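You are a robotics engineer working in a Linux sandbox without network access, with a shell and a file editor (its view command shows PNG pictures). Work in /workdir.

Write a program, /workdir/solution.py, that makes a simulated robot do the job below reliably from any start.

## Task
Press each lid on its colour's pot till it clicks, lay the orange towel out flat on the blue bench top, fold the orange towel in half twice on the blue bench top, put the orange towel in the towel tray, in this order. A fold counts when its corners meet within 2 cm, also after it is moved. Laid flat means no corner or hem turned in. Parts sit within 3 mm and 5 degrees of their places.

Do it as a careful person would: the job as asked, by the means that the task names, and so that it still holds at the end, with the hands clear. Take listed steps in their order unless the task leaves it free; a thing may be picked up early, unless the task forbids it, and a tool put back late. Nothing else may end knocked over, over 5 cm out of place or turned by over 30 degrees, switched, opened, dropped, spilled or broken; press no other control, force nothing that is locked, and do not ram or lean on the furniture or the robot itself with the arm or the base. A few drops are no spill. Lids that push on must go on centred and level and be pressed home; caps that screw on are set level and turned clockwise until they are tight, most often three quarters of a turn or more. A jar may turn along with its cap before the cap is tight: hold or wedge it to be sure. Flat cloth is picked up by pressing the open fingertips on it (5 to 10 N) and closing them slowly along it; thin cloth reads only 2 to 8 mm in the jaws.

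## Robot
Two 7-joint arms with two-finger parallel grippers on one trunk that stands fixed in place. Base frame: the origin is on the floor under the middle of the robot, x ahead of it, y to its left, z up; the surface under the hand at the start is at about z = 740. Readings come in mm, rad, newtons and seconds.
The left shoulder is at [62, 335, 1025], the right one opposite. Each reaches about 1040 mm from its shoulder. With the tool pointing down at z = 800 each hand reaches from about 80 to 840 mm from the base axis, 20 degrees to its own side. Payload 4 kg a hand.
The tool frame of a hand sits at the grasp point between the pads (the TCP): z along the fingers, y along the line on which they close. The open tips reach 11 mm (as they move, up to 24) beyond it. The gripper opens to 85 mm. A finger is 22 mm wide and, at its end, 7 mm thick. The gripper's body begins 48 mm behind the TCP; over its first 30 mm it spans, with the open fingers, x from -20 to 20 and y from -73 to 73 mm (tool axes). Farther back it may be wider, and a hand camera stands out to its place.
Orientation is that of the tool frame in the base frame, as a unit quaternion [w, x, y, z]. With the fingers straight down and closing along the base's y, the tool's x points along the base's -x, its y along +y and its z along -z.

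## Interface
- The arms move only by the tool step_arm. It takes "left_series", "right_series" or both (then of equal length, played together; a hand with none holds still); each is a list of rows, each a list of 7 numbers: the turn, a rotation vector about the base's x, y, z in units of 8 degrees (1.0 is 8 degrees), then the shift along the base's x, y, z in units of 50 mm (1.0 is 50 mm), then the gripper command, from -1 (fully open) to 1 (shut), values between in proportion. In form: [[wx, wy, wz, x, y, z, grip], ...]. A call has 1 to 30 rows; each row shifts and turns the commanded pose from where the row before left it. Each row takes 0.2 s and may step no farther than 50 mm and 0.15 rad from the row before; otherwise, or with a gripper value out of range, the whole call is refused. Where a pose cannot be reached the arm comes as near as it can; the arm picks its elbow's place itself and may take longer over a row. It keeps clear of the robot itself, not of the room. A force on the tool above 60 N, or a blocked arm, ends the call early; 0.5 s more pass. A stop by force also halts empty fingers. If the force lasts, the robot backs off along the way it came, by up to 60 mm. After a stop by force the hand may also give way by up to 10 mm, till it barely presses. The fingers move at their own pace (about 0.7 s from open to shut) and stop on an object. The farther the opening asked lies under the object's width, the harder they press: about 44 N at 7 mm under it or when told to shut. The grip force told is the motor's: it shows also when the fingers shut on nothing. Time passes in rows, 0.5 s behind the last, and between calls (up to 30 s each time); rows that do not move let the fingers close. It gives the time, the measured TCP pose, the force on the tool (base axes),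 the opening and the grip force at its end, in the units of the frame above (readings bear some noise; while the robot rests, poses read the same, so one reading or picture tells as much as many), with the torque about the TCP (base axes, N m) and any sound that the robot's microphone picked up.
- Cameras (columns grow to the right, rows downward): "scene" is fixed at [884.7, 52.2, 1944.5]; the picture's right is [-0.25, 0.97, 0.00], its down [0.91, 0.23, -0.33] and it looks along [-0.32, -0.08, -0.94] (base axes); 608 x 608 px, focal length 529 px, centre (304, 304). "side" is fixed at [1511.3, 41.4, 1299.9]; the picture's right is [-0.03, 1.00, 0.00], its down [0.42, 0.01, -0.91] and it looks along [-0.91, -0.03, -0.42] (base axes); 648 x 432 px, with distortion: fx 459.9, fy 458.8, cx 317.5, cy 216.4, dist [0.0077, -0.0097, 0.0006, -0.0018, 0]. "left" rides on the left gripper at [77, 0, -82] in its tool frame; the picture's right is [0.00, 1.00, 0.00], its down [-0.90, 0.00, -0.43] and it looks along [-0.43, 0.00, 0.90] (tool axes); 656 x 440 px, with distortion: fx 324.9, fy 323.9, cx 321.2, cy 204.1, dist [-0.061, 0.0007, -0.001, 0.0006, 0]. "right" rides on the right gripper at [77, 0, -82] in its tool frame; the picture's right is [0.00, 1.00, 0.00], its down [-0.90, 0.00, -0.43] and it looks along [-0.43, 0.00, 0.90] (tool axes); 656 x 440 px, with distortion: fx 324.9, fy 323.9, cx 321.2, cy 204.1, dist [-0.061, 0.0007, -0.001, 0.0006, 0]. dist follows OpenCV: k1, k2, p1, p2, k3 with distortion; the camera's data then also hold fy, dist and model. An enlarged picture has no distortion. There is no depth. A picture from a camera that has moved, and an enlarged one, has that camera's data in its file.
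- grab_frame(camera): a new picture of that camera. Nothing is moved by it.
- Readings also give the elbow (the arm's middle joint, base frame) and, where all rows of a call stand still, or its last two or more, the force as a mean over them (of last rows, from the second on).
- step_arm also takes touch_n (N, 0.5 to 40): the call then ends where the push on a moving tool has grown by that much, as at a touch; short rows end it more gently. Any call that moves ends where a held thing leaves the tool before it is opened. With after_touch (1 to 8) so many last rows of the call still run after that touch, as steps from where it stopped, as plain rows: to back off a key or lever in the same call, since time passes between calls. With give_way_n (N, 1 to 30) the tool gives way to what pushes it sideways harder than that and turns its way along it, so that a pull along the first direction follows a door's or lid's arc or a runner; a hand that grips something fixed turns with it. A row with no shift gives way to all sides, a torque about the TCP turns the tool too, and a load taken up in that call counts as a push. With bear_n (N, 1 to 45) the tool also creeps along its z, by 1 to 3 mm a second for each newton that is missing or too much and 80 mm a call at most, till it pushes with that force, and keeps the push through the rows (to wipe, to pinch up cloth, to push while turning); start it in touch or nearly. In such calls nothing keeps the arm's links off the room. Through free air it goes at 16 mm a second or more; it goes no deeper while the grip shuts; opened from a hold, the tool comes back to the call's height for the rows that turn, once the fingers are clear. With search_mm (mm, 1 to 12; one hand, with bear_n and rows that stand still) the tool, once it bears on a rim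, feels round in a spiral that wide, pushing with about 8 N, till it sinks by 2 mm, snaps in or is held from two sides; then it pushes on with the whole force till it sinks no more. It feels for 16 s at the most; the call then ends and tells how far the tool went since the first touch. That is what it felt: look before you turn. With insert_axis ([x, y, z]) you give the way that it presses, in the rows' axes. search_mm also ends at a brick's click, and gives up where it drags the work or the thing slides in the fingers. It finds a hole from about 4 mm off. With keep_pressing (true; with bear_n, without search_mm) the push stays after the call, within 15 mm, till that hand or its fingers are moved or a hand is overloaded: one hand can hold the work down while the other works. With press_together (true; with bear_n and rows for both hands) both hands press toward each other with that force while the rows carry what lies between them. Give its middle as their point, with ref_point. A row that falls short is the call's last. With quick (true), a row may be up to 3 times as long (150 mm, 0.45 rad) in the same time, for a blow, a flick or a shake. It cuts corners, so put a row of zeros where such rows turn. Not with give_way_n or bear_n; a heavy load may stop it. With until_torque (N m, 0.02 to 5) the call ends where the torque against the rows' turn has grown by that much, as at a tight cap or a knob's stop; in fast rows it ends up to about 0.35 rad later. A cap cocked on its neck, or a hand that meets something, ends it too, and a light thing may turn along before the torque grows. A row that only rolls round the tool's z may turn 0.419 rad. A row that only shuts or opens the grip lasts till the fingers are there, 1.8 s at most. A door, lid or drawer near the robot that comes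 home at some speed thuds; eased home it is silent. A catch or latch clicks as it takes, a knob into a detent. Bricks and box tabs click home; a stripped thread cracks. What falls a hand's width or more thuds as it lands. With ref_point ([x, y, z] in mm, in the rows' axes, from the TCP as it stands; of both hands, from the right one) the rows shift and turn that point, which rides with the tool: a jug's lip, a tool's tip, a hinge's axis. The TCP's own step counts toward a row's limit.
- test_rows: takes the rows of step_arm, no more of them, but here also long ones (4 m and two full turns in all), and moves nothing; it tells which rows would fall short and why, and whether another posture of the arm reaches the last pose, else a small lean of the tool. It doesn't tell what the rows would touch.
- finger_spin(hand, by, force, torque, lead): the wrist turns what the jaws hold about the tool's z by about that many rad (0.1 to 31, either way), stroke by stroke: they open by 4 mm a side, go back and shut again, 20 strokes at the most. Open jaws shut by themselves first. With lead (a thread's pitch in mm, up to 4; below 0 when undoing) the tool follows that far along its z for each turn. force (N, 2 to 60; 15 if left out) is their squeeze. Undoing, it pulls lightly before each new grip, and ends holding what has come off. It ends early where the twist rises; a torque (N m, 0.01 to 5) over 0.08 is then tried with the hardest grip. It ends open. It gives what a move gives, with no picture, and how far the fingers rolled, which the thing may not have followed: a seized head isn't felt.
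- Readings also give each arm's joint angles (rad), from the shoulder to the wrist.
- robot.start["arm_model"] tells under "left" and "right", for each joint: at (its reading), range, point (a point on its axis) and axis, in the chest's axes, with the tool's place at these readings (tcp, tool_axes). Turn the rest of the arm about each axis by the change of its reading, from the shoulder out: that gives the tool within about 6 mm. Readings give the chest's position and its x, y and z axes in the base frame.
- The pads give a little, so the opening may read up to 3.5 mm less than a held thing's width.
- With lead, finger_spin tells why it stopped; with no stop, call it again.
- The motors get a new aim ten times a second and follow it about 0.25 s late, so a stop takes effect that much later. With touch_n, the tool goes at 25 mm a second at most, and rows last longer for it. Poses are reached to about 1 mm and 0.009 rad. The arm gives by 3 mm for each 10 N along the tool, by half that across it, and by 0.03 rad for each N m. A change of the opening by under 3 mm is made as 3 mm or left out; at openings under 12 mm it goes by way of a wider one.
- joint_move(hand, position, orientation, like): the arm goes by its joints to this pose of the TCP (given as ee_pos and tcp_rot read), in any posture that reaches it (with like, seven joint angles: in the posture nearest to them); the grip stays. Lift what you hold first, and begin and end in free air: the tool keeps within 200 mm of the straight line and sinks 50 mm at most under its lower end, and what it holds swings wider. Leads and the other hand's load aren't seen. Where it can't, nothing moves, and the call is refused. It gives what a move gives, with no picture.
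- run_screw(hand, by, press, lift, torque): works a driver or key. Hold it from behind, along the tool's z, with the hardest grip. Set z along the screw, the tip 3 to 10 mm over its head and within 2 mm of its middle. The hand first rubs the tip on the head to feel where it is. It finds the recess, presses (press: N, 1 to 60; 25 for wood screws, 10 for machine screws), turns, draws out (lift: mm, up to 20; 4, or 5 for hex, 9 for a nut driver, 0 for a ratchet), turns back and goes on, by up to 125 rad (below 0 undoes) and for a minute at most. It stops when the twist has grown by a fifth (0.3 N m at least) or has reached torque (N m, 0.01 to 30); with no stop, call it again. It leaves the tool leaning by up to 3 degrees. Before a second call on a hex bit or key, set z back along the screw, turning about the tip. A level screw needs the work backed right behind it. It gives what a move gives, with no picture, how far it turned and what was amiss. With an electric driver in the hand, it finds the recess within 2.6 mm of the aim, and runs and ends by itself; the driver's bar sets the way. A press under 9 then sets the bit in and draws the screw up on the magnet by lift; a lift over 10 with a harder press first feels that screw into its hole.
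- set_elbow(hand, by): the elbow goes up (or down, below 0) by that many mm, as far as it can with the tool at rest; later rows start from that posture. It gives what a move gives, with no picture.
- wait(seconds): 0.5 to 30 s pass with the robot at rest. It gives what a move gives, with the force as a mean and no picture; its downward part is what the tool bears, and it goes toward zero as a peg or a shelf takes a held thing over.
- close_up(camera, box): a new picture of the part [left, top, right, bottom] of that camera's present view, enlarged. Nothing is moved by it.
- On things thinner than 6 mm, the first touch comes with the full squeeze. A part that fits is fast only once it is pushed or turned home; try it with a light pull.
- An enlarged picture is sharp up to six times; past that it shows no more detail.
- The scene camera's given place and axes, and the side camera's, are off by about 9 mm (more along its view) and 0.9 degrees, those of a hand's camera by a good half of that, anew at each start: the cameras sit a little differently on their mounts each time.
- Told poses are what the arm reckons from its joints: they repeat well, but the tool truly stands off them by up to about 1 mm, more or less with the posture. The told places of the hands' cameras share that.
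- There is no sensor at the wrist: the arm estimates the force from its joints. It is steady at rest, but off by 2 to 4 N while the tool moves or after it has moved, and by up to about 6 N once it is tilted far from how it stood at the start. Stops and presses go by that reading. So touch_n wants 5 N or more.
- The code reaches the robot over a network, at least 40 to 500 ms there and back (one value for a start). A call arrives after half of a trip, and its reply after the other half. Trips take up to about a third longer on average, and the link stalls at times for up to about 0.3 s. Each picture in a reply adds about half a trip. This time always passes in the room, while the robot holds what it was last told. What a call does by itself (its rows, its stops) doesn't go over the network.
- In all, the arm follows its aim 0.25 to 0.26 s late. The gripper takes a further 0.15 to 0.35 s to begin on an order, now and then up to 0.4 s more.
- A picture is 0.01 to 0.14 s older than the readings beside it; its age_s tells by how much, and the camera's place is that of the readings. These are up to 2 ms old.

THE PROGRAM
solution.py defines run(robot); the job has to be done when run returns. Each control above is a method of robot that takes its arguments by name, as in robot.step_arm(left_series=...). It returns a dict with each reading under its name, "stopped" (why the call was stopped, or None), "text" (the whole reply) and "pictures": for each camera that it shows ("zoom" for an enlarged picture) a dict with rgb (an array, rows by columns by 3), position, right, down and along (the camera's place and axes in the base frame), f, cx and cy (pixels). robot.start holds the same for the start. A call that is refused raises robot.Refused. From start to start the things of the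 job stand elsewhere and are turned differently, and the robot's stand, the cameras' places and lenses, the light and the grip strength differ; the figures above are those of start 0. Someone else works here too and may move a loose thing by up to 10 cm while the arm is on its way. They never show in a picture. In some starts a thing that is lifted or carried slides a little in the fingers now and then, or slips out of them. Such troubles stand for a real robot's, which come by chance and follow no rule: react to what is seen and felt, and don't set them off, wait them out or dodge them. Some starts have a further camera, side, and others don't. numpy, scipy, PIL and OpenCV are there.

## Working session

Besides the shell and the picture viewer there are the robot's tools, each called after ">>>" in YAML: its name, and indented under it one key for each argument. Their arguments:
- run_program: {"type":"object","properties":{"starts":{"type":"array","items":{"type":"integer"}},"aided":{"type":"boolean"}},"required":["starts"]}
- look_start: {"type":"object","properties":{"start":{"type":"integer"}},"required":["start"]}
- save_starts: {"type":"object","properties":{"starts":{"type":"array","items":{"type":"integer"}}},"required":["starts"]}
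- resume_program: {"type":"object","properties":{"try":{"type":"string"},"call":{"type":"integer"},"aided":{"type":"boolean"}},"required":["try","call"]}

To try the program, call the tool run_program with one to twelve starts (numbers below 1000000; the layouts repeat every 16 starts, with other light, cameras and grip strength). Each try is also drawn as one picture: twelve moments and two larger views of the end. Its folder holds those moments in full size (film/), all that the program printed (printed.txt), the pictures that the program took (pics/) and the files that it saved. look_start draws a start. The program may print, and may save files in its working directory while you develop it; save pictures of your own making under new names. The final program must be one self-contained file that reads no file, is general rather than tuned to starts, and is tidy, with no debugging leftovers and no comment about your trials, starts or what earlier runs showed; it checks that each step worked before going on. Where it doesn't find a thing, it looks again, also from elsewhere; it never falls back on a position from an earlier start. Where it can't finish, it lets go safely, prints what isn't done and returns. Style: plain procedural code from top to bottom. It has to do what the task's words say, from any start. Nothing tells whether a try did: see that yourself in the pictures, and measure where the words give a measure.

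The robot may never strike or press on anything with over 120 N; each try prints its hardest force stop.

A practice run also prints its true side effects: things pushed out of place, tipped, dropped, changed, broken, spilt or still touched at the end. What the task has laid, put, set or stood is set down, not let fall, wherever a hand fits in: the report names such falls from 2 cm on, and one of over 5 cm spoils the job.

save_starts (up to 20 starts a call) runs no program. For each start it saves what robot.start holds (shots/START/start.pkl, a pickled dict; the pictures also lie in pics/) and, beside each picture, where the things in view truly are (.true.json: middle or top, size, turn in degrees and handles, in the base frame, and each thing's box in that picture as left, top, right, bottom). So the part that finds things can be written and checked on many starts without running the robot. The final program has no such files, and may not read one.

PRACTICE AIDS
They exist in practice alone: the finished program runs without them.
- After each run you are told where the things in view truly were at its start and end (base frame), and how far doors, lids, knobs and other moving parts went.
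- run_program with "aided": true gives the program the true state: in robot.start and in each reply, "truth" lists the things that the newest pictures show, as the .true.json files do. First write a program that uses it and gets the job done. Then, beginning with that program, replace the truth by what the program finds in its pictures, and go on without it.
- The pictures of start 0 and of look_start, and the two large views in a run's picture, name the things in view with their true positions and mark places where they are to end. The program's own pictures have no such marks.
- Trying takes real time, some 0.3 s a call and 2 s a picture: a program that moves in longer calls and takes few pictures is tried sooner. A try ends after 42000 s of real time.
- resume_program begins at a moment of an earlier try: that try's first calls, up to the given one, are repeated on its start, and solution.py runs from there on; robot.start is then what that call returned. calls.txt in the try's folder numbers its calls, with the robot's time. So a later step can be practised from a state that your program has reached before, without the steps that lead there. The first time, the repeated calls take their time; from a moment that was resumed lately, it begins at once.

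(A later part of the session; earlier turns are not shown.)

```bash
cd /workdir && ls && ls src dev && wc -l src/* && cat src/70_fold.py
```

```text
build.py
dev
pics
runs
shots
solution.py
src
src_028
src_037
src_038
src_052
src_056
src_064
src_067
src_079
src_080
src_095
src_old1
start0
v
dev:
70_twohandB.txt
__pycache__
brief.py
calib.pkl
calib.py
calib2.py
centrestat.py
common.py
crop.py
depthstat.py
dry.py
dry2.py
ed.py
exp1.py
exp10.py
exp11.py
exp12.py
exp13.py
exp14.py
exp15.py
exp16.py
exp17.py
exp18.py
exp19.py
exp2.py
exp20.py
exp21.py
exp22.py
exp23.py
exp24.py
exp25.py
exp26.py
exp27.py
exp28.py
exp29.py
exp3.py
exp30.py
exp31.py
exp32.py
exp33.py
exp34.py
exp35.py
exp36.py
exp37.py
exp38.py
exp39.py
exp4.py
exp40.py
exp41.py
exp5.py
exp6.py
exp7.py
exp8.py
exp9.py
expA.py
expB.py
fold1stat.py
fold2stat.py
grips.py
latch.py
layouts.py
laystat.py
lg.py
lib.py
lidstat.py
mounts.pkl
ov.py
pinches.py
pk.py
prof.py
pstat.py
reach.py
reach2.py
scenetest.py
shapetest.py
sheet.py
shots.py
show.py
story.py
stripes.pkl
stripestat.py
tracer.py
transferstat.py
traytest.py
tri.py
tri2.py
two.sh
viz.py
who.py
zoom.py
zs.py

src:
10_motion.py
20_seeing.py
30_lids.py
35_bench.py
40_towelsight.py
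50_handling.py
60_spread.py
70_fold.py
90_run.py
  228 src/10_motion.py
   79 src/20_seeing.py
  274 src/30_lids.py
  110 src/35_bench.py
  186 src/40_towelsight.py
  287 src/50_handling.py
  238 src/60_spread.py
  239 src/70_fold.py
   24 src/90_run.py
 1665 total


# ---------------------------------------------------------------- folding it and putting it away

FOLDED_ONCE = np.array([TOWEL_WIDTH, TOWEL_LENGTH / 2])
FOLDED_TWICE = np.array([TOWEL_LENGTH / 2, TOWEL_WIDTH / 2])
GRIP_MARGIN = 20.0                   # between a hold on a crease and the towel's edge
EDGE_DEPTH = 41.0                    # how far in from its side the folded towel is held
TOWEL_TIME = 2500.0                  # seconds after which no fresh attempt at the towel is begun

# Ways to leave a hold, as steps outward, upward and in the opening: tipping its ridge over, or letting it sink.
TIPPING = ((5, 0, 10), (10, 1, 20), (15, 2, 30), (22, 5, 30), (29, 9, 30), (34, 16, 30), (36, 32, 30), (36, 60, 30))
SINKING = ((4, 0, 10), (9, 0, 20), (14, 0, 30), (19, 0, 40), (19, 4, 40), (19, 12, 40), (19, 24, 40), (19, 40, 40))

# The way of the holds in the second fold, with a look between its stretches: to the left, height, lag of the left hand.
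FOLD_PATH = (((-148, 264, 11), (-24, 238, 11), (20, 216, 11), (62, 172, 11)), ((94, 134, 11), (92, 126, 10), (56, 82, 6)),
             ((26, 42, 2), (-4, 9, 0)))

# The way of the hold into the tray: its place along and across the tray, its height, and how the towel then lies turned.
TRAY_PATH = ((-66, -90, 62, 55), (-38, -22, 62, 40), (14, 30, 58, 20), (58, 55, 40, 10), (85, 64, 13, 5))


def neatly_folded(shape, sizes, slack=0):
    """Whether the layers lie on each other so well that they cover hardly more than one of them does."""
    excess = shape["sizes"] - sizes
    return max(-excess.min() - 20, excess.max() - 5, *(shape["ends"] - 15), *(shape["gaps"] - 14), 4 * shape["stray"] - 16) < slack


def leave_holds(ways):
    """Lets go with each hand by its steps, in its outward direction."""
    tracks = [[leant_out(hand, shifted(aim[hand], [*(way * outward), rise], opening)) for way, rise, opening in steps]
              for hand, (outward, steps) in ways.items()]
    move(*[dict(zip(ways, poses)) for poses in zip(*tracks)])
    report('released')  #dev


def fold_across(plan):
    """Folds the flat towel hem to hem, with the crease away from the robot; gives its plan."""
    for count in range(3):
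        shape = shape_of(plan)
        if not lies_flat(shape):
            break
        along, line = shape["along"], left_of(shape["along"])
        ends = {hand: shape["centre"] + SIDE[hand] * line * (TOWEL_WIDTH / 2 - GRIP_MARGIN) for hand in HANDS}
        grips = {hand: (on_stripe(plan, end, -along), -along, -SIDE[hand] * line) for hand, end in ends.items()}
        if pinch(grips, 8, None if count else plan):
            toward_left_arm = np.clip(-20 - state["middle"], 0, max(0, state["half width"] - 167))
            crease, span = strip_place(max(232, 560 - state["near"]), toward_left_arm), held_line()[1]
            path = laying_path(crease, heading(0), TOWEL_LENGTH / 2 - 8)
            hoist(path[0][0], path[0][1] + 18, span, 90)
            carry(both_holding(*path[0], span), {"rows": 3}, step=20)
            carry(*[both_holding(*station, span) for station in path[1:]], step=18)
            leave_holds(dict.fromkeys(HANDS, (heading(0), TIPPING)))
            return overview(430, crease - [100, 0])
        plan = overview()
    raise Lost


def sweep_poses(hand, edge, inward, depth, yaw, pile):
    """Poses that keep a fingertip `depth` in from an edge, on cloth `pile` high, while the other sweeps in on the bench.

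    The hand leans along the edge only where its reach demands it, as the lowest layer slips under a slanting fingertip.
    """
    along, widest = left_of(inward), min(depth + 16, OPEN)
    for slant in sorted(range(-40, 41, 2), key=abs):
        poses = []
        for width in np.linspace(widest, 0, round(widest / 4) + 1):
            tilt = min(6, np.degrees(np.arctan(pile / (width + 7))))
            at = tips_pose(edge + (depth - width / 2) * inward, 0, yaw, width, slant * along + tilt * inward)
            poses.append(shifted(at, [0, 0, 11 * (np.sin(np.radians(abs(slant))) - np.sin(np.radians(length(at[3:5])))) - 2]))
        if all(within_reach(hand, at) for at in (shifted(poses[0], [0, 0, 45]), shifted(poses[-1], [0, 0, EASING]))):
            return poses
    raise Lost


def holds_all_layers(hand, inward):
    """Whether the hand has cloth and has left no layer lying on the bench outside its fingers."""
    outside_fingers = patch(fingertips(hand)[:2], unit(tool_axes(aim[hand])[:2, 0]), range(-2, 13, 2), -inward, range(10, 17, 2))
    seen = share(plan_of(snap(hand)), "orange", outside_fingers)
    note('layers', hand, thickness(hand), round(seen, 2))  #dev
    return has_cloth(hand) and seen < 0.3


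def take_edges(plan, edges, line):
    """Takes all layers of the towel at an edge with each hand and lifts them a little; tells whether it has them.

    Loose layers do not follow a pinch from above, so one fingertip pins them and the other sweeps them up against it.
    """
    empty = list(edges)
    for count in range(3):
        hover({hand: sweep_poses(hand, *edges[hand])[0] for hand in empty})
        seen = {hand: plan_of(snap(hand), BENCH + 3) for hand in empty}
        if plan and not count and not all(undisturbed(plan, close_plan) for close_plan in seen.values()):
            return False
        if "right" in empty:
            note('edge was', np.round(edges['right'][0], 1))  #dev
            edges["right"] = (edge_near(seen["right"], *edges["right"][:2], 20), *edges["right"][1:])
            note('edge is', np.round(edges['right'][0], 1))  #dev
        tracks = {hand: sweep_poses(hand, *edges[hand]) for hand in empty}
        touch_down({hand: tracks[hand][0] for hand in empty}, 12)
        report('down')  #dev
        rows = max(len(tracks[hand]) for hand in empty)
        move({"rows": 4}, *[{hand: shifted(tracks[hand][max(0, len(tracks[hand]) - left)], [0, 0, aim[hand][2] - tracks[hand][0][2]])
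                             for hand in empty} for left in range(rows - 1, 0, -1)], bear_n=10)
        report('shut')  #dev
        ease_up({hand: (edges[hand][0], None, -SIDE[hand] * line) for hand in empty})
        move({hand: leant_out(hand, shifted(aim[hand], [0, 0, BENCH + 32 - fingertips(hand)[2]])) for hand in edges}, step=10)
        report('eased')  #dev
        empty = [hand for hand in edges if not holds_all_layers(hand, edges[hand][1])]
        if not empty:
            return True
        move({hand: shifted(aim[hand], [0, 0, -24]) for hand in edges}, step=10)
        leave_holds({hand: (-edges[hand][1], SINKING) for hand in (empty if count < 2 else edges)})
    return False


def press_ridge(hand, outward):
    """Flattens what is left of a hold on an edge, from where the hand has left it."""
    at = aim[hand]
    report('before press')  #dev
    move({hand: shifted(at, [*(8 * outward), -16])}, {hand: shifted(at, [*(14 * outward), -44]), "step": 6}, {"rows": 2}, step=20)
    report('pressed')  #dev
    move({hand: shifted(at, [*(14 * outward), 0])}, step=20)
    report('after press')  #dev


def turned(vector, angle):
    return vector[0] * heading(angle) + vector[1] * heading(angle + 90)


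def side_holds(holds, corner, angle, way, height, lag):
    """Poses that hold the towel's side `way` to the left of where it would lie with its corner at that place and angle.

    The left hand has the stiff first crease, which bends in a wider arc, so it stays lower and lags by an angle.
    """
    places = {hand: corner + turned([0, way], angle) + turned(hold, angle - lag) for hand, hold in holds.items()}
    heights = {"right": height, "left": height - np.interp(height, (20, 110), (0, 29))}
    return kept_apart(places, lambda hand, lean: holding(hand, places[hand], heights[hand], -SIDE[hand] * heading(angle - lag), lean))


def free_corner(expected, angle):
    """Place and angle of the hems' corner of the lower half, as the right hand sees it past the cloth that it holds."""
    plan = plan_of(snap("right"))
    start, line, scatter = fit_line(np.array([edge_near(plan, expected + way * heading(angle), heading(angle + 90), 70)
                                              for way in (40, 60, 80, 100)]))
    on_side = start + (expected - start) @ line * line
    corner = edge_near(plan, on_side + 20 * left_of(line), line, 40) - 20 * left_of(line)
    note('corner', np.round(corner), round(angle_of(line), 1), round(scatter, 1))  #dev
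    return (corner, angle_of(line)) if scatter < 3 and line @ heading(angle) > 0.94 else (expected, angle)


def lay_doubled(holds, start, start_angle):
    """Lays the hanging towel's lower half down to the left, then comes back and puts the held corners on the free ones."""
    corner, angle = np.array([start[0], state["middle"] - 17]), 0
    way, _, lag = FOLD_PATH[0][0]
    carry(*[side_holds(holds, start + part * (corner + [0, way] - start), (1 - part) * start_angle, 0, 40 + part * 242, part * lag)
            for part in np.linspace(0.2, 1, 5)], {"rows": 3}, step=30)
    report('hanging')  #dev
    for index, stations in enumerate(FOLD_PATH):
        if index:
            corner, angle = free_corner(corner, angle)
        carry(*[side_holds(holds, corner, angle, *station) for station in stations], step=16)
        report('station')  #dev
    leave_holds({"left": (heading(angle), TIPPING), "right": (heading(angle - 90), SINKING)})
    press_ridge("right", heading(angle - 90))
    return corner + turned(FOLDED_TWICE / 2, angle)


def fold_again(plan):
    """Folds the doubled towel side to side, with the crease to the left; gives its plan."""
    for count in range(4):
        shape = shape_of(plan)
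        if not neatly_folded(shape, FOLDED_ONCE, 20 if count else 5):
            break
        angle = wrap(angle_of(shape["along"]) + 90, 180)
        line, across = heading(angle), heading(angle + 90)
        hem, crease = (nearest(shape["corners"], shape["centre"] + way * line - 110 * across, 200) for way in (-100, 100))
        edges = {"right": (hem + 14 * line, across, EDGE_DEPTH, angle + 180, 2),
                 "left": (crease + (GRIP_MARGIN + 6) * across, heading(angle + 188), 22, angle + 98, 2)}
        if take_edges(None if count else plan, edges, line):
            hem = edges["right"][0] - 14 * line
            holds = {hand: turned(fingertips(hand)[:2] - hem, -angle) for hand in HANDS}
            return overview(400, lay_doubled(holds, hem, angle))
        plan = overview(430, shape["centre"])
    raise Lost


def draw_into_tray(angle):
    """Draws the held towel, which lies at that angle, over the bench and the tray's rim; hanging, its layers would part."""
    centre, along, _ = state["tray"]
    tray_angle = angle_of(along)
    start = np.array([*turned(fingertips("left")[:2] - centre, -tray_angle), 30, angle - tray_angle])
    at_wall = np.array([min(-72, start[0] / 2 - 33), -165, 58, 55])
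    carry(*[{"left": holding("left", centre + turned(place, tray_angle), height, -heading(tray_angle + turn))}
            for *place, height, turn in ((2 * start + at_wall) / 3, at_wall, *TRAY_PATH)], step=14)
    report('laid')  #dev
    leave_holds({"left": (along, SINKING)})


def put_in_tray(plan):
    """Takes the folded towel into the tray by the corner where its creases meet, and checks that it lies there as neatly."""
    find_tray([state["tray"][0]] + tray_spots())
    for count in range(4):
        shape = shape_of(plan)
        if not neatly_folded(shape, FOLDED_TWICE, 6 if count else 0):
            break
        along, angle = shape["along"], angle_of(shape["along"])
        edge = nearest(shape["corners"], shape["centre"] + turned(FOLDED_TWICE / 2, angle), 200) - 27 * left_of(along)
        if take_edges(None if count else plan, {"left": (edge, -along, 32, angle + 90, 4)}, along):
            draw_into_tray(angle)
            shape = shape_of(overview(400, state["tray"][0]))
            if neatly_folded(shape, FOLDED_TWICE, 1) and max(outside("tray", corner) for corner in shape["corners"]) < 0:
                return
            break
        plan = overview(400, shape["centre"])
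    raise Lost


def see_to_towel():
    """Spreads, folds and puts away the towel, beginning again wherever a step has gone wrong."""
    find_free_strip()
    state["deadline"] = state["reply"]["time"] + TOWEL_TIME
    stacked = False
    while state["reply"]["time"] < state["deadline"]:
        plan = spread_towel(stacked)
        note('STAGE flat')  #dev
        try:
            plan = fold_across(plan)
            note('STAGE fold1')  #dev
            plan = fold_again(plan)
            note('STAGE fold2')  #dev
            put_in_tray(plan)
            note('STAGE tray')  #dev
            return
        except Lost:
            note('LOST', __import__('traceback').format_exc().split('File')[-2:])  #dev
            put_down()
            stacked = True
    raise Trouble("the towel did not come out neatly folded")
```

```bash
cd /workdir && cat src/10_motion.py src/50_handling.py src/90_run.py
```

```text
"""Caps the four paint pots, then spreads the towel, folds it twice and lays it in the tray.

Lengths are in mm and angles in degrees, in the base frame. A pose of a hand is an array of seven:
the place of its TCP (3), the lean of its fingers toward x and y (2), its yaw and its opening.
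"""
import cv2
import numpy as np
from scipy.optimize import least_squares
from scipy.spatial.transform import Rotation

HANDS = ("left", "right")
SIDE = {"left": 1, "right": -1}
OTHER = {"left": "right", "right": "left"}
SHOULDER = {"left": np.array([62.0, 335.0, 1025.0]), "right": np.array([62.0, -335.0, 1025.0])}
UPPER_ARM, FOREARM, HAND_LENGTH = 421.0, 314.0, 310.0
FINGERS_DOWN = np.diag([-1.0, 1.0, -1.0])
CAMERA_PLACE = np.array([77.0, 0.0, -82.0])
SIGHT_LINE = np.array([-0.391, 0.0, 0.921])   # through a hand camera's picture, a little above its middle
UP = np.array([0.0, 0.0, 1.0])
BENCH = 740.0
OPEN, FINGER_WIDTH = 85.0, 22.0

state = {}   # the robot, its latest reply, and what has been found out about the room
aim = {}     # the pose that each hand was last brought to
mount = {}   # how each hand camera sits off its told place: a shift and a turn in tool axes


class Trouble(Exception):
    """The job cannot go on."""


# ---------------------------------------------------------------- geometry

def length(vector):
    return float(np.linalg.norm(vector))


def unit(vector):
    return np.asarray(vector, float) / max(length(vector), 1e-9)


def heading(angle):
    return np.array([np.cos(np.radians(angle)), np.sin(np.radians(angle))])


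def left_of(direction):
    return np.array([-direction[1], direction[0]])


def angle_of(vector):
    return float(np.degrees(np.arctan2(vector[1], vector[0])))


def wrap(angle, period=360):
    return (angle + period / 2) % period - period / 2


def bearing(hand, place):
    """The direction from the hand's shoulder to a place."""
    return angle_of(np.asarray(place)[:2] - SHOULDER[hand][:2])


def pose(place, z, yaw, opening, lean=(0, 0)):
    return np.array([place[0], place[1], z, lean[0], lean[1], yaw, opening], float)


def shifted(old, shift=(0, 0, 0), opening=None):
    new = old.copy()
    new[:len(shift)] += shift
    if opening is not None:
        new[6] = opening
    return new


def tool_axes(at):
    lean = Rotation.from_rotvec([at[4], -at[3], 0], degrees=True)
    return (lean * Rotation.from_euler("z", at[5], degrees=True)).as_matrix() @ FINGERS_DOWN


def tip_reach(opening):
    """How far the fingertips stand beyond the TCP."""
    return np.sqrt(57.15 ** 2 - (opening / 2 - 6) ** 2) - 32.85


def within_reach(hand, at):
    """Whether the arm gets there with its elbow up, neither stretched out nor too bent at the wrist."""
    fingers = tool_axes(at)[:, 2]
    wrist = at[:3] - HAND_LENGTH * fingers - SHOULDER[hand]
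    far = length(wrist)
    if not 260 < far < 712:
        return False
    bend = np.arccos((FOREARM ** 2 + far ** 2 - UPPER_ARM ** 2) / (2 * FOREARM * far))
    rise = np.arctan2(wrist[2], length(wrist[:2])) - bend
    forearm = np.append(unit(wrist[:2]) * np.cos(rise), np.sin(rise))
    return forearm @ fingers > np.cos(np.radians(103))


def leant_out(hand, at):
    """The pose with its fingers leant away from the shoulder, or toward it, as far as reaching it takes."""
    outward = heading(bearing(hand, at))
    for lean in sorted(range(-30, 80, 2), key=abs):
        new = shifted(at, [0, 0, 0, *(lean * outward)])
        if within_reach(hand, new):
            return new
    return at


# ---------------------------------------------------------------- motion

def reading(hand, name):
    return np.array(state["reply"][hand + "_" + name], float)


def measured_axes(hand):
    return Rotation.from_quat(np.roll(reading(hand, "tcp_rot"), -1)).as_matrix()


def adopt_measured_pose(hand):
    axes = measured_axes(hand)
    lean = unit(axes[:2, 2]) * np.degrees(np.arccos(np.clip(-axes[2, 2], -1, 1)))
    upright = Rotation.from_rotvec([-lean[1], lean[0], 0], degrees=True).as_matrix() @ axes
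    yaw = aim[hand][5] + wrap(angle_of(-upright[:, 0]) - aim[hand][5])
    aim[hand] = np.array([*reading(hand, "ee_pos"), *lean, yaw, aim[hand][6]])


def row_between(old, new):
    turn = Rotation.from_matrix(tool_axes(new) @ tool_axes(old).T).as_rotvec(degrees=True)
    grip = np.clip(1 - 2 * new[6] / OPEN, -1, 1)
    return [round(float(value), 6) for value in (*(turn / 8), *((new[:3] - old[:3]) / 50), grip)]


def move(*legs, step=45.0, **options):
    """Moves through the legs and tells whether the end was reached.

    A leg is a dict of poses by hand. It may also set its own "step" a row, or its least number of "rows".
    """
    hands = [hand for hand in HANDS if any(hand in leg for leg in legs)]
    track = [{hand: aim[hand] for hand in hands}]
    for leg in legs:
        start = track[-1]
        change = {hand: leg.get(hand, start[hand]) - start[hand] for hand in hands}
        rows = max(max(length(way[:3]) / leg.get("step", step), (length(way[3:5]) + abs(way[5])) / 8)
                   for way in change.values())
        rows = max(leg.get("rows", 1), int(np.ceil(rows - 1e-6)))
        for row in range(1, rows + 1):
            track.append({hand: shifted(start[hand], way[:6] * row / rows, start[hand][6] + way[6])
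                          for hand, way in change.items()})
    state["told"] = ""
    for first in range(0, len(track) - 1, 30):
        part = track[first:first + 31]
        series = {hand + "_series": [row_between(old[hand], new[hand]) for old, new in zip(part, part[1:])]
                  for hand in hands}
        state["reply"] = state["robot"].step_arm(**series, **options)
        state["told"] += state["reply"]["text"]
        aim.update(part[-1])
        cut_short = bool(state["reply"]["stopped"]) or "out of reach" in state["reply"]["text"]
        if cut_short:
            break
    for hand in hands:
        adopt_measured_pose(hand)
    return not cut_short


def set_opening(hands, opening):
    move({hand: shifted(aim[hand], opening=opening) for hand in hands})


def swing_to(hand, at):
    """Goes to a pose in free air by the joints, which also brings the elbow up."""
    posture = [-np.radians(bearing(hand, at)), 0.45, 0.0, 1.5, 0.0, 1.2, 0.0]
    orientation = np.roll(Rotation.from_matrix(tool_axes(at)).as_quat(), 1)
    try:
        state["reply"] = state["robot"].joint_move(
            hand=hand, position=at[:3].tolist(), orientation=orientation.tolist(), like=posture)
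    except state["robot"].Refused:
        return False
    aim[hand] = shifted(at, opening=aim[hand][6])
    adopt_measured_pose(hand)
    return length(aim[hand][:3] - at[:3]) < 10


def raise_elbow(hand):
    try:
        state["reply"] = state["robot"].set_elbow(hand=hand, by=200)
    except state["robot"].Refused:
        pass


def travel(hand, to, height=870.0):
    """Takes an empty hand to a pose, crossing the bench at a safe height; tells whether it got there."""
    def raised(at):
        return leant_out(hand, shifted(at, [0, 0, max(0.0, height - at[2])]))

    def cross():
        return move(*[{hand: raised(at)} for at in (aim[hand], to) if at[2] < height - 1], {hand: to})

    if cross():
        return True
    for arm in HANDS:
        raise_elbow(arm)
    if cross():
        return True
    move({hand: shifted(aim[hand], [0, 0, max(0.0, 930 - aim[hand][2])])})
    above = raised(shifted(to, [0, 0, max(0.0, 930 - to[2])]))
    return swing_to(hand, above) and move({hand: to})


def rest_pose(hand):
    place = SHOULDER[hand][:2] + [330, SIDE[hand] * 220]
    return pose(place, 1000, bearing(hand, place) + 180, OPEN)


def park(hand):
    if length(aim[hand][:3] - rest_pose(hand)[:3]) > 30:
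        travel(hand, rest_pose(hand))


def take_over(robot):
    """Starts both arms off from their resting places with the elbows up."""
    state.clear()
    state.update(robot=robot, reply=robot.start, told="", twist={})
    for hand in HANDS:
        aim[hand] = pose((0, 0), 0, 180, OPEN)
        mount[hand] = np.zeros(6)
        adopt_measured_pose(hand)
    for hand in HANDS:
        if not swing_to(hand, rest_pose(hand)):
            park(hand)


# ---------------------------------------------------------------- handling the towel
#
# A grip is a place, the direction along which the fingers close there, and the direction in which the cloth is to
# lead off toward the other hand. Cloth buckles best along its weave, so the fingers close along an edge if one shows.

PINCH_OPENING = 40.0
NIP_OPENING = 24.0   # takes up only the top one of several layers
EASING = 14.0        # how far a new pinch is lifted before its thickness is read
FIRM_GRIP = 17.0     # newtons
HEM_INSET, SIDE_INSET = 28.0, 18.0   # how far in from the hem and from the side a corner is pinched


class Lost(Exception):
    """The towel is not held, or does not lie, as it should."""


def thickness(hand):
    return float(reading(hand, "gripper_width"))


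def has_cloth(hand):
    return aim[hand][6] == 0 and thickness(hand) >= 0.8


def fingertips(hand):
    return aim[hand][:3] + tool_axes(aim[hand])[:, 2] * tip_reach(aim[hand][6])


def tips_pose(place, height, yaw, opening, lean):
    """The pose that has its fingertips over a place, their lowest edge that high above the bench."""
    at = pose(place, BENCH + height + 11 * np.sin(np.radians(length(lean))), yaw, opening, lean)
    return shifted(at, -tool_axes(at)[:, 2] * tip_reach(opening))


def level_pose(hand, place, height, yaw, opening, lean=(0, 0)):
    """A pose with both fingertips equally high, as near that yaw and lean as the reach allows."""
    outward = bearing(hand, place)
    askew = wrap(yaw - outward, 180)
    for swivel in range(0, 91, 10):
        eased = np.sign(askew) * min(swivel, abs(askew))
        way = heading(outward + askew - eased)
        for tilt in sorted(range(-24, 25 + swivel // 3, 2), key=lambda tilt: abs(tilt - way @ lean)):
            at = tips_pose(place, height, yaw - eased, opening, tilt * way)
            if within_reach(hand, at) and within_reach(hand, shifted(at, [0, 0, 45])):
                return at
    raise Lost


def holding(hand, place, height, lead, lean=(0, 0)):
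    """The pose that holds the pinched cloth over a place, leading off from the fingers along `lead`."""
    outward = bearing(hand, place)
    yaw = outward + 180 + np.clip(wrap(angle_of(lead) - state["twist"][hand] - outward - 180), -140, 140)
    for tilt in sorted(range(-30, 82, 2), key=abs):
        at = tips_pose(place, height, yaw, 0, lean + tilt * heading(outward))
        if within_reach(hand, at):
            break
    return at


def kept_apart(places, pose_for):
    """Poses over a place for each hand, leant apart as far as wrists and cameras need; a far hand leans least."""
    for lean in range(0, 32, 2):
        toward = {hand: unit(places.get(OTHER[hand], place) - place) for hand, place in places.items()}
        poses = {hand: pose_for(hand, lean * min(1, 1 + way[0]) * way) for hand, way in toward.items()}
        wrists = [at[:3] - HAND_LENGTH * tool_axes(at)[:, 2] for at in poses.values()]
        cameras = [at[:3] + tool_axes(at) @ CAMERA_PLACE for at in poses.values()]
        if len(poses) == 1 or (length(wrists[0] - wrists[1]) > 240 and length(cameras[0] - cameras[1]) > 110):
            break
    return poses


def both_holding(middle, height, span, line=90.0):
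    """Both hands either side of a place, `line` pointing from the right one to the left one."""
    places = {hand: middle + SIDE[hand] * heading(line) * span / 2 for hand in HANDS}
    return kept_apart(places, lambda hand, lean: holding(hand, places[hand], height, -SIDE[hand] * heading(line), lean))


def pinch_yaw(hand, place, closing, lead):
    """Of the two yaws that close the fingers along a direction, the one that leaves the wrist room to turn."""
    wanted = angle_of(lead) + 180 + 45 * SIDE[hand]
    middle = bearing(hand, place) + 180
    turn = wrap(wanted + wrap(angle_of(closing) + 90 - wanted, 180) - middle)
    return middle + (turn if abs(turn) <= 118 else wrap(turn + 180))


def pressing_poses(grips, opening):
    """The poses that put the fingertips on the bench at these grips."""
    def pressing(hand, lean):
        return level_pose(hand, grips[hand][0], -2, pinch_yaw(hand, *grips[hand]), opening, lean)

    return kept_apart({hand: grip[0] for hand, grip in grips.items()}, pressing)


def hover(poses):
    if not all(travel(hand, shifted(at, [0, 0, 45]), height=at[2] + 90) for hand, at in poses.items()):
        raise Lost


def touch_down(poses, pile):
    """Brings the hovering fingertips down on cloth that is at most `pile` high."""
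    move({hand: shifted(at, [0, 0, pile + 6]) for hand, at in poses.items()}, step=20)
    move(poses, step=5, touch_n=6)


def finger_rows(hands, opening, pace, drift=None):
    """Legs that open or shut the fingers by `pace` a row, their tips level; each hand shifts by its drift meanwhile."""
    before = max(aim[hand][6] for hand in hands)
    legs = []
    for part in np.linspace(0, 1, round(abs(opening - before) / pace) + 1)[1:]:
        width = before + part * (opening - before)
        sink = tip_reach(before) - tip_reach(width)
        # Rows that also shift a little do not wait for the fingers, which then move evenly.
        legs.append({hand: shifted(aim[hand], sink * tool_axes(aim[hand])[:, 2]
                                   + part * (drift or {}).get(hand, np.array([0.5, 0, 0])), width) for hand in hands})
    return legs


def work_fingers(hands, opening, force, drift=None):
    """Opens or shuts the fingers slowly while they press on the cloth."""
    move({"rows": 2}, *finger_rows(hands, opening, 5, drift), bear_n=force)


def tighten(hands):
    """Jaws that have come to rest on cloth without squeezing it do so once they are slackened and shut again."""
    for _ in range(3):
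        slack = [hand for hand in hands if thickness(hand) > 1 and reading(hand, "grasp_force") < FIRM_GRIP]
        if slack:
            note('slack', [(hand, thickness(hand), float(reading(hand, 'grasp_force'))) for hand in slack])  #dev
            move(*[{"rows": rows, **{hand: shifted(aim[hand], [0, 0, rise], part * (thickness(hand) + 3)) for hand in slack}}
                   for rise, part, rows in ((-8, 0, 2), (-9, 1, 2), (-8, 0, 4), (0, 0, 2))])


def ease_up(grips):
    """Lifts new holds a little: the fingers only shut fully, and show what they have, once they are off the bench."""
    halfway, lifted = ({hand: shifted(aim[hand], [0, 0, part * EASING]) for hand in grips} for part in (0.5, 1))
    move(halfway, {"rows": 1}, lifted, {"rows": 1}, step=EASING / 4)
    tighten(grips)
    for hand, (place, closing, lead) in grips.items():
        state["twist"][hand] = angle_of(lead) - aim[hand][5]
        note('pinched', hand, np.round(place), 'w', thickness(hand), 'g', reading(hand, 'grasp_force'), 'lean', round(length(aim[hand][3:5])), 'twist', round(wrap(state['twist'][hand])))  #dev


def ease_down(hands):
    move({hand: shifted(aim[hand], [0, 0, -EASING]) for hand in hands}, step=EASING / 4)


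def withdraw(hands):
    move({hand: shifted(aim[hand], -50 * tool_axes(aim[hand])[:, 2]) for hand in hands}, step=17)


def let_go(hands, opening=50.0):
    set_opening(hands, opening)
    withdraw(hands)


def undo_pinch(hands, opening):
    """Presses the pinched cloth on the bench again, and spreads it with the opening fingers."""
    ease_down(hands)
    work_fingers(hands, opening, 6)
    withdraw(hands)


def pinch(grips, pile, plan=None, opening=PINCH_OPENING):
    """Presses the open fingertips on the cloth and closes them along it; tells whether each hand holds a fold.

    With a plan, it first makes sure that the towel has not been moved.
    """
    poses = pressing_poses(grips, opening)
    hover(poses)
    if plan and not all(undisturbed(plan, plan_of(snap(hand), BENCH + 4)) for hand in grips):
        return False
    touch_down(poses, pile)
    work_fingers(poses, 0, 9)
    ease_up(grips)
    if all(thickness(hand) > 1 for hand in poses):
        return True
    undo_pinch(poses, opening)
    return False


def smooth_out(strokes, pile):
    """Sets two fingertips down at a place and spreads them: one holds the cloth, the other wipes it outward."""
    grips = {hand: (place + 6 * outward, outward, -outward) for hand, (place, outward) in strokes.items()}
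    poses = pressing_poses(grips, 12)
    closing = {hand: heading(at[5] + 90) for hand, at in poses.items()}
    outward = {hand: way * np.sign(way @ strokes[hand][1]) for hand, way in closing.items()}
    hover(poses)
    touch_down({hand: shifted(at, [0, 0, 0, *(2 * outward[hand])]) for hand, at in poses.items()}, pile)
    work_fingers(strokes, 70, 7, {hand: np.append(29 * way, 0) for hand, way in outward.items()})
    withdraw(strokes)
    report('smoothed')  #dev


def fingers_fit(place, closing):
    reach = PINCH_OPENING / 2 + 14
    return all(room_at(point) > 3 for point in patch(place, closing, (-reach, 0, reach), left_of(closing), (-13, 13)))


def corner_grip(corner, deep=False):
    """A grip at a point of the outline where the fingers have room, or None."""
    tip, hem, side, inward = (corner[part] for part in ("tip", "hem", "side", "inward"))
    grips = [(tip + depth * inward, heading(angle_of(inward) + turn), inward)
             for depth in (32, 44, 56) for turn in (0, 30, -30, 60, -60)]
    if corner["woven"] and deep:
        grips.insert(0, (tip + 60 * inward, side, inward))
    elif corner["woven"]:
        grips[:0] = [(tip + (SIDE_INSET + more) * hem + (HEM_INSET + further) * side, side, hem)
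                     for more, further in ((0, 0), (12, 0), (0, 12))]
    return next((grip for grip in grips if fingers_fit(*grip[:2])), None)


def take_corner(hand, corner, deep=False, first_opening=PINCH_OPENING):
    """Looks closely at a point of the outline and pinches it up; gives it as seen then, or None."""
    expected = corner["tip"]
    for opening in (first_opening, PINCH_OPENING):
        grip = corner_grip(corner, deep)
        if grip is None:
            return None
        turn = wrap(pinch_yaw(hand, *grip) - bearing(hand, grip[0]) - 180)
        plan = plan_of(look(hand, corner["tip"] + 10 * corner["inward"], BENCH, 250, np.clip(turn, -90, 90)))
        close = [seen for seen in corners_of(plan) if length(seen["tip"] - expected) < 45]
        note('examine', hand, np.round(corner['tip']), [(np.round(c['tip']), c['flaws']) for c in close])  #dev
        if close and close[0]["flaw"] < max(1, corner["flaw"]):
            corner = close[0]
        elif close:
            corner = dict(corner, tip=nearest([seen["tip"] for seen in close], expected, 45))
        grip = corner_grip(corner, deep)
        if grip is None or not share(plan, "cloth", grip[0]):
            return None
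        if pinch({hand: grip}, 14.0 if corner["flaw"] < 1 else 30.0, opening=opening):
            return corner
    return None


def carry(*legs, step=40.0):
    """Moves hands that hold the towel, and makes sure that they still do."""
    arrived = move(*legs, step=step)
    if not arrived or not all(has_cloth(hand) for hand in HANDS if any(hand in leg for leg in legs)):
        raise Lost


def held_line():
    """Middle, span and direction of the line from the right hand's fingertips to the left one's."""
    left, right = fingertips("left")[:2], fingertips("right")[:2]
    return (left + right) / 2, length(left - right), angle_of(left - right)


def hoist(to, height, span, line):
    """Lifts the towel with both hands till it hangs free, then takes it over a place."""
    middle, _, start = held_line()
    turn = wrap(line - start)
    carry({hand: leant_out(hand, shifted(aim[hand], [0, 0, 20])) for hand in HANDS}, step=10)
    carry(*[both_holding(middle + part ** 2 * (to - middle), 20 + min(1, 1.6 * part) * (height - 20), span,
                         start + part * turn) for part in np.linspace(0, 1, 9)[1:]], step=32)


def tauten(middle, height, most):
    """Draws the hands apart till the cloth between them pulls; gives a span that keeps it nearly taut."""
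    taut = not move(both_holding(middle, height, most), step=2.5, touch_n=8)
    span = held_line()[1] - 7 * taut
    note('taut', taut, round(span), reading('left', 'ft_force'), reading('right', 'ft_force'))  #dev
    return span


def laying_path(end, direction, hanging, last_height=5.0):
    """Places and heights for a hold that lets hanging cloth touch down trailing, and lays it out up to `end`."""
    stations = [(1.25 * hanging + 70, hanging + 7), (hanging + 10, hanging - 18), (hanging - 40, hanging - 38),
                (40, 28), (0, last_height)]
    return [(end - way * direction, height) for way, height in stations]


def put_down():
    """Lowers whatever the hands still hold onto the free strip of bench and lets go of it."""
    holders = [hand for hand in HANDS if has_cloth(hand)]
    if len(holders) == 2:
        move(both_holding(strip_place(330), 330, min(held_line()[1], 240)))
    for hand in HANDS:
        if hand not in holders[:1] and length(aim[hand][:3] - rest_pose(hand)[:3]) > 30:
            let_go([hand])
            park(hand)
    for hand in holders[:1]:
        lead = (0, -SIDE[hand])
        move({hand: leant_out(hand, shifted(aim[hand], [0, 0, max(0.0, 930 - aim[hand][2])]))},
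             {hand: holding(hand, strip_place(400), 420, lead)}, {hand: holding(hand, strip_place(130), 20, lead), "step": 30})
        let_go([hand])


def run(robot):
    robot = Trace(robot); globals()['note'] = robot.note  #dev
    take_over(robot)
    steps = [(cap_pots, "pressing all lids on"), (see_to_towel, "spreading and folding the towel and putting it in the tray")]
    try:
        while steps:
            steps[0][0]()
            del steps[0]
        print("The lids are on, and the towel lies folded in the tray.")
    except Trouble as trouble:
        print(f"Stopped, as {trouble}. Not done:", "; ".join(words for _, words in steps))
    for hand in HANDS:
        park(hand)


def side_view():  #dev
    if 'side' in state["robot"].start["pictures"]: state["robot"].grab_frame(camera="side")  #dev
def report(tag):  #dev
    for t in state['reply'].get('truth', []):  #dev
        if t['name'] == 'orange towel':  #dev
            o = np.array(t['own_corners']); d = lambda i, j: round(length(o[i] - o[j]))  #dev
            note('REPORT', tag, 'hems', d(0, 1), d(3, 2), 'sides', d(0, 3), d(1, 2), 'diag', d(0, 2), d(1, 3), 'top', t['top_z'], 'open', t['lies_open'], np.round(o - [0, 0, 740]).astype(int).tolist())  #dev
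```

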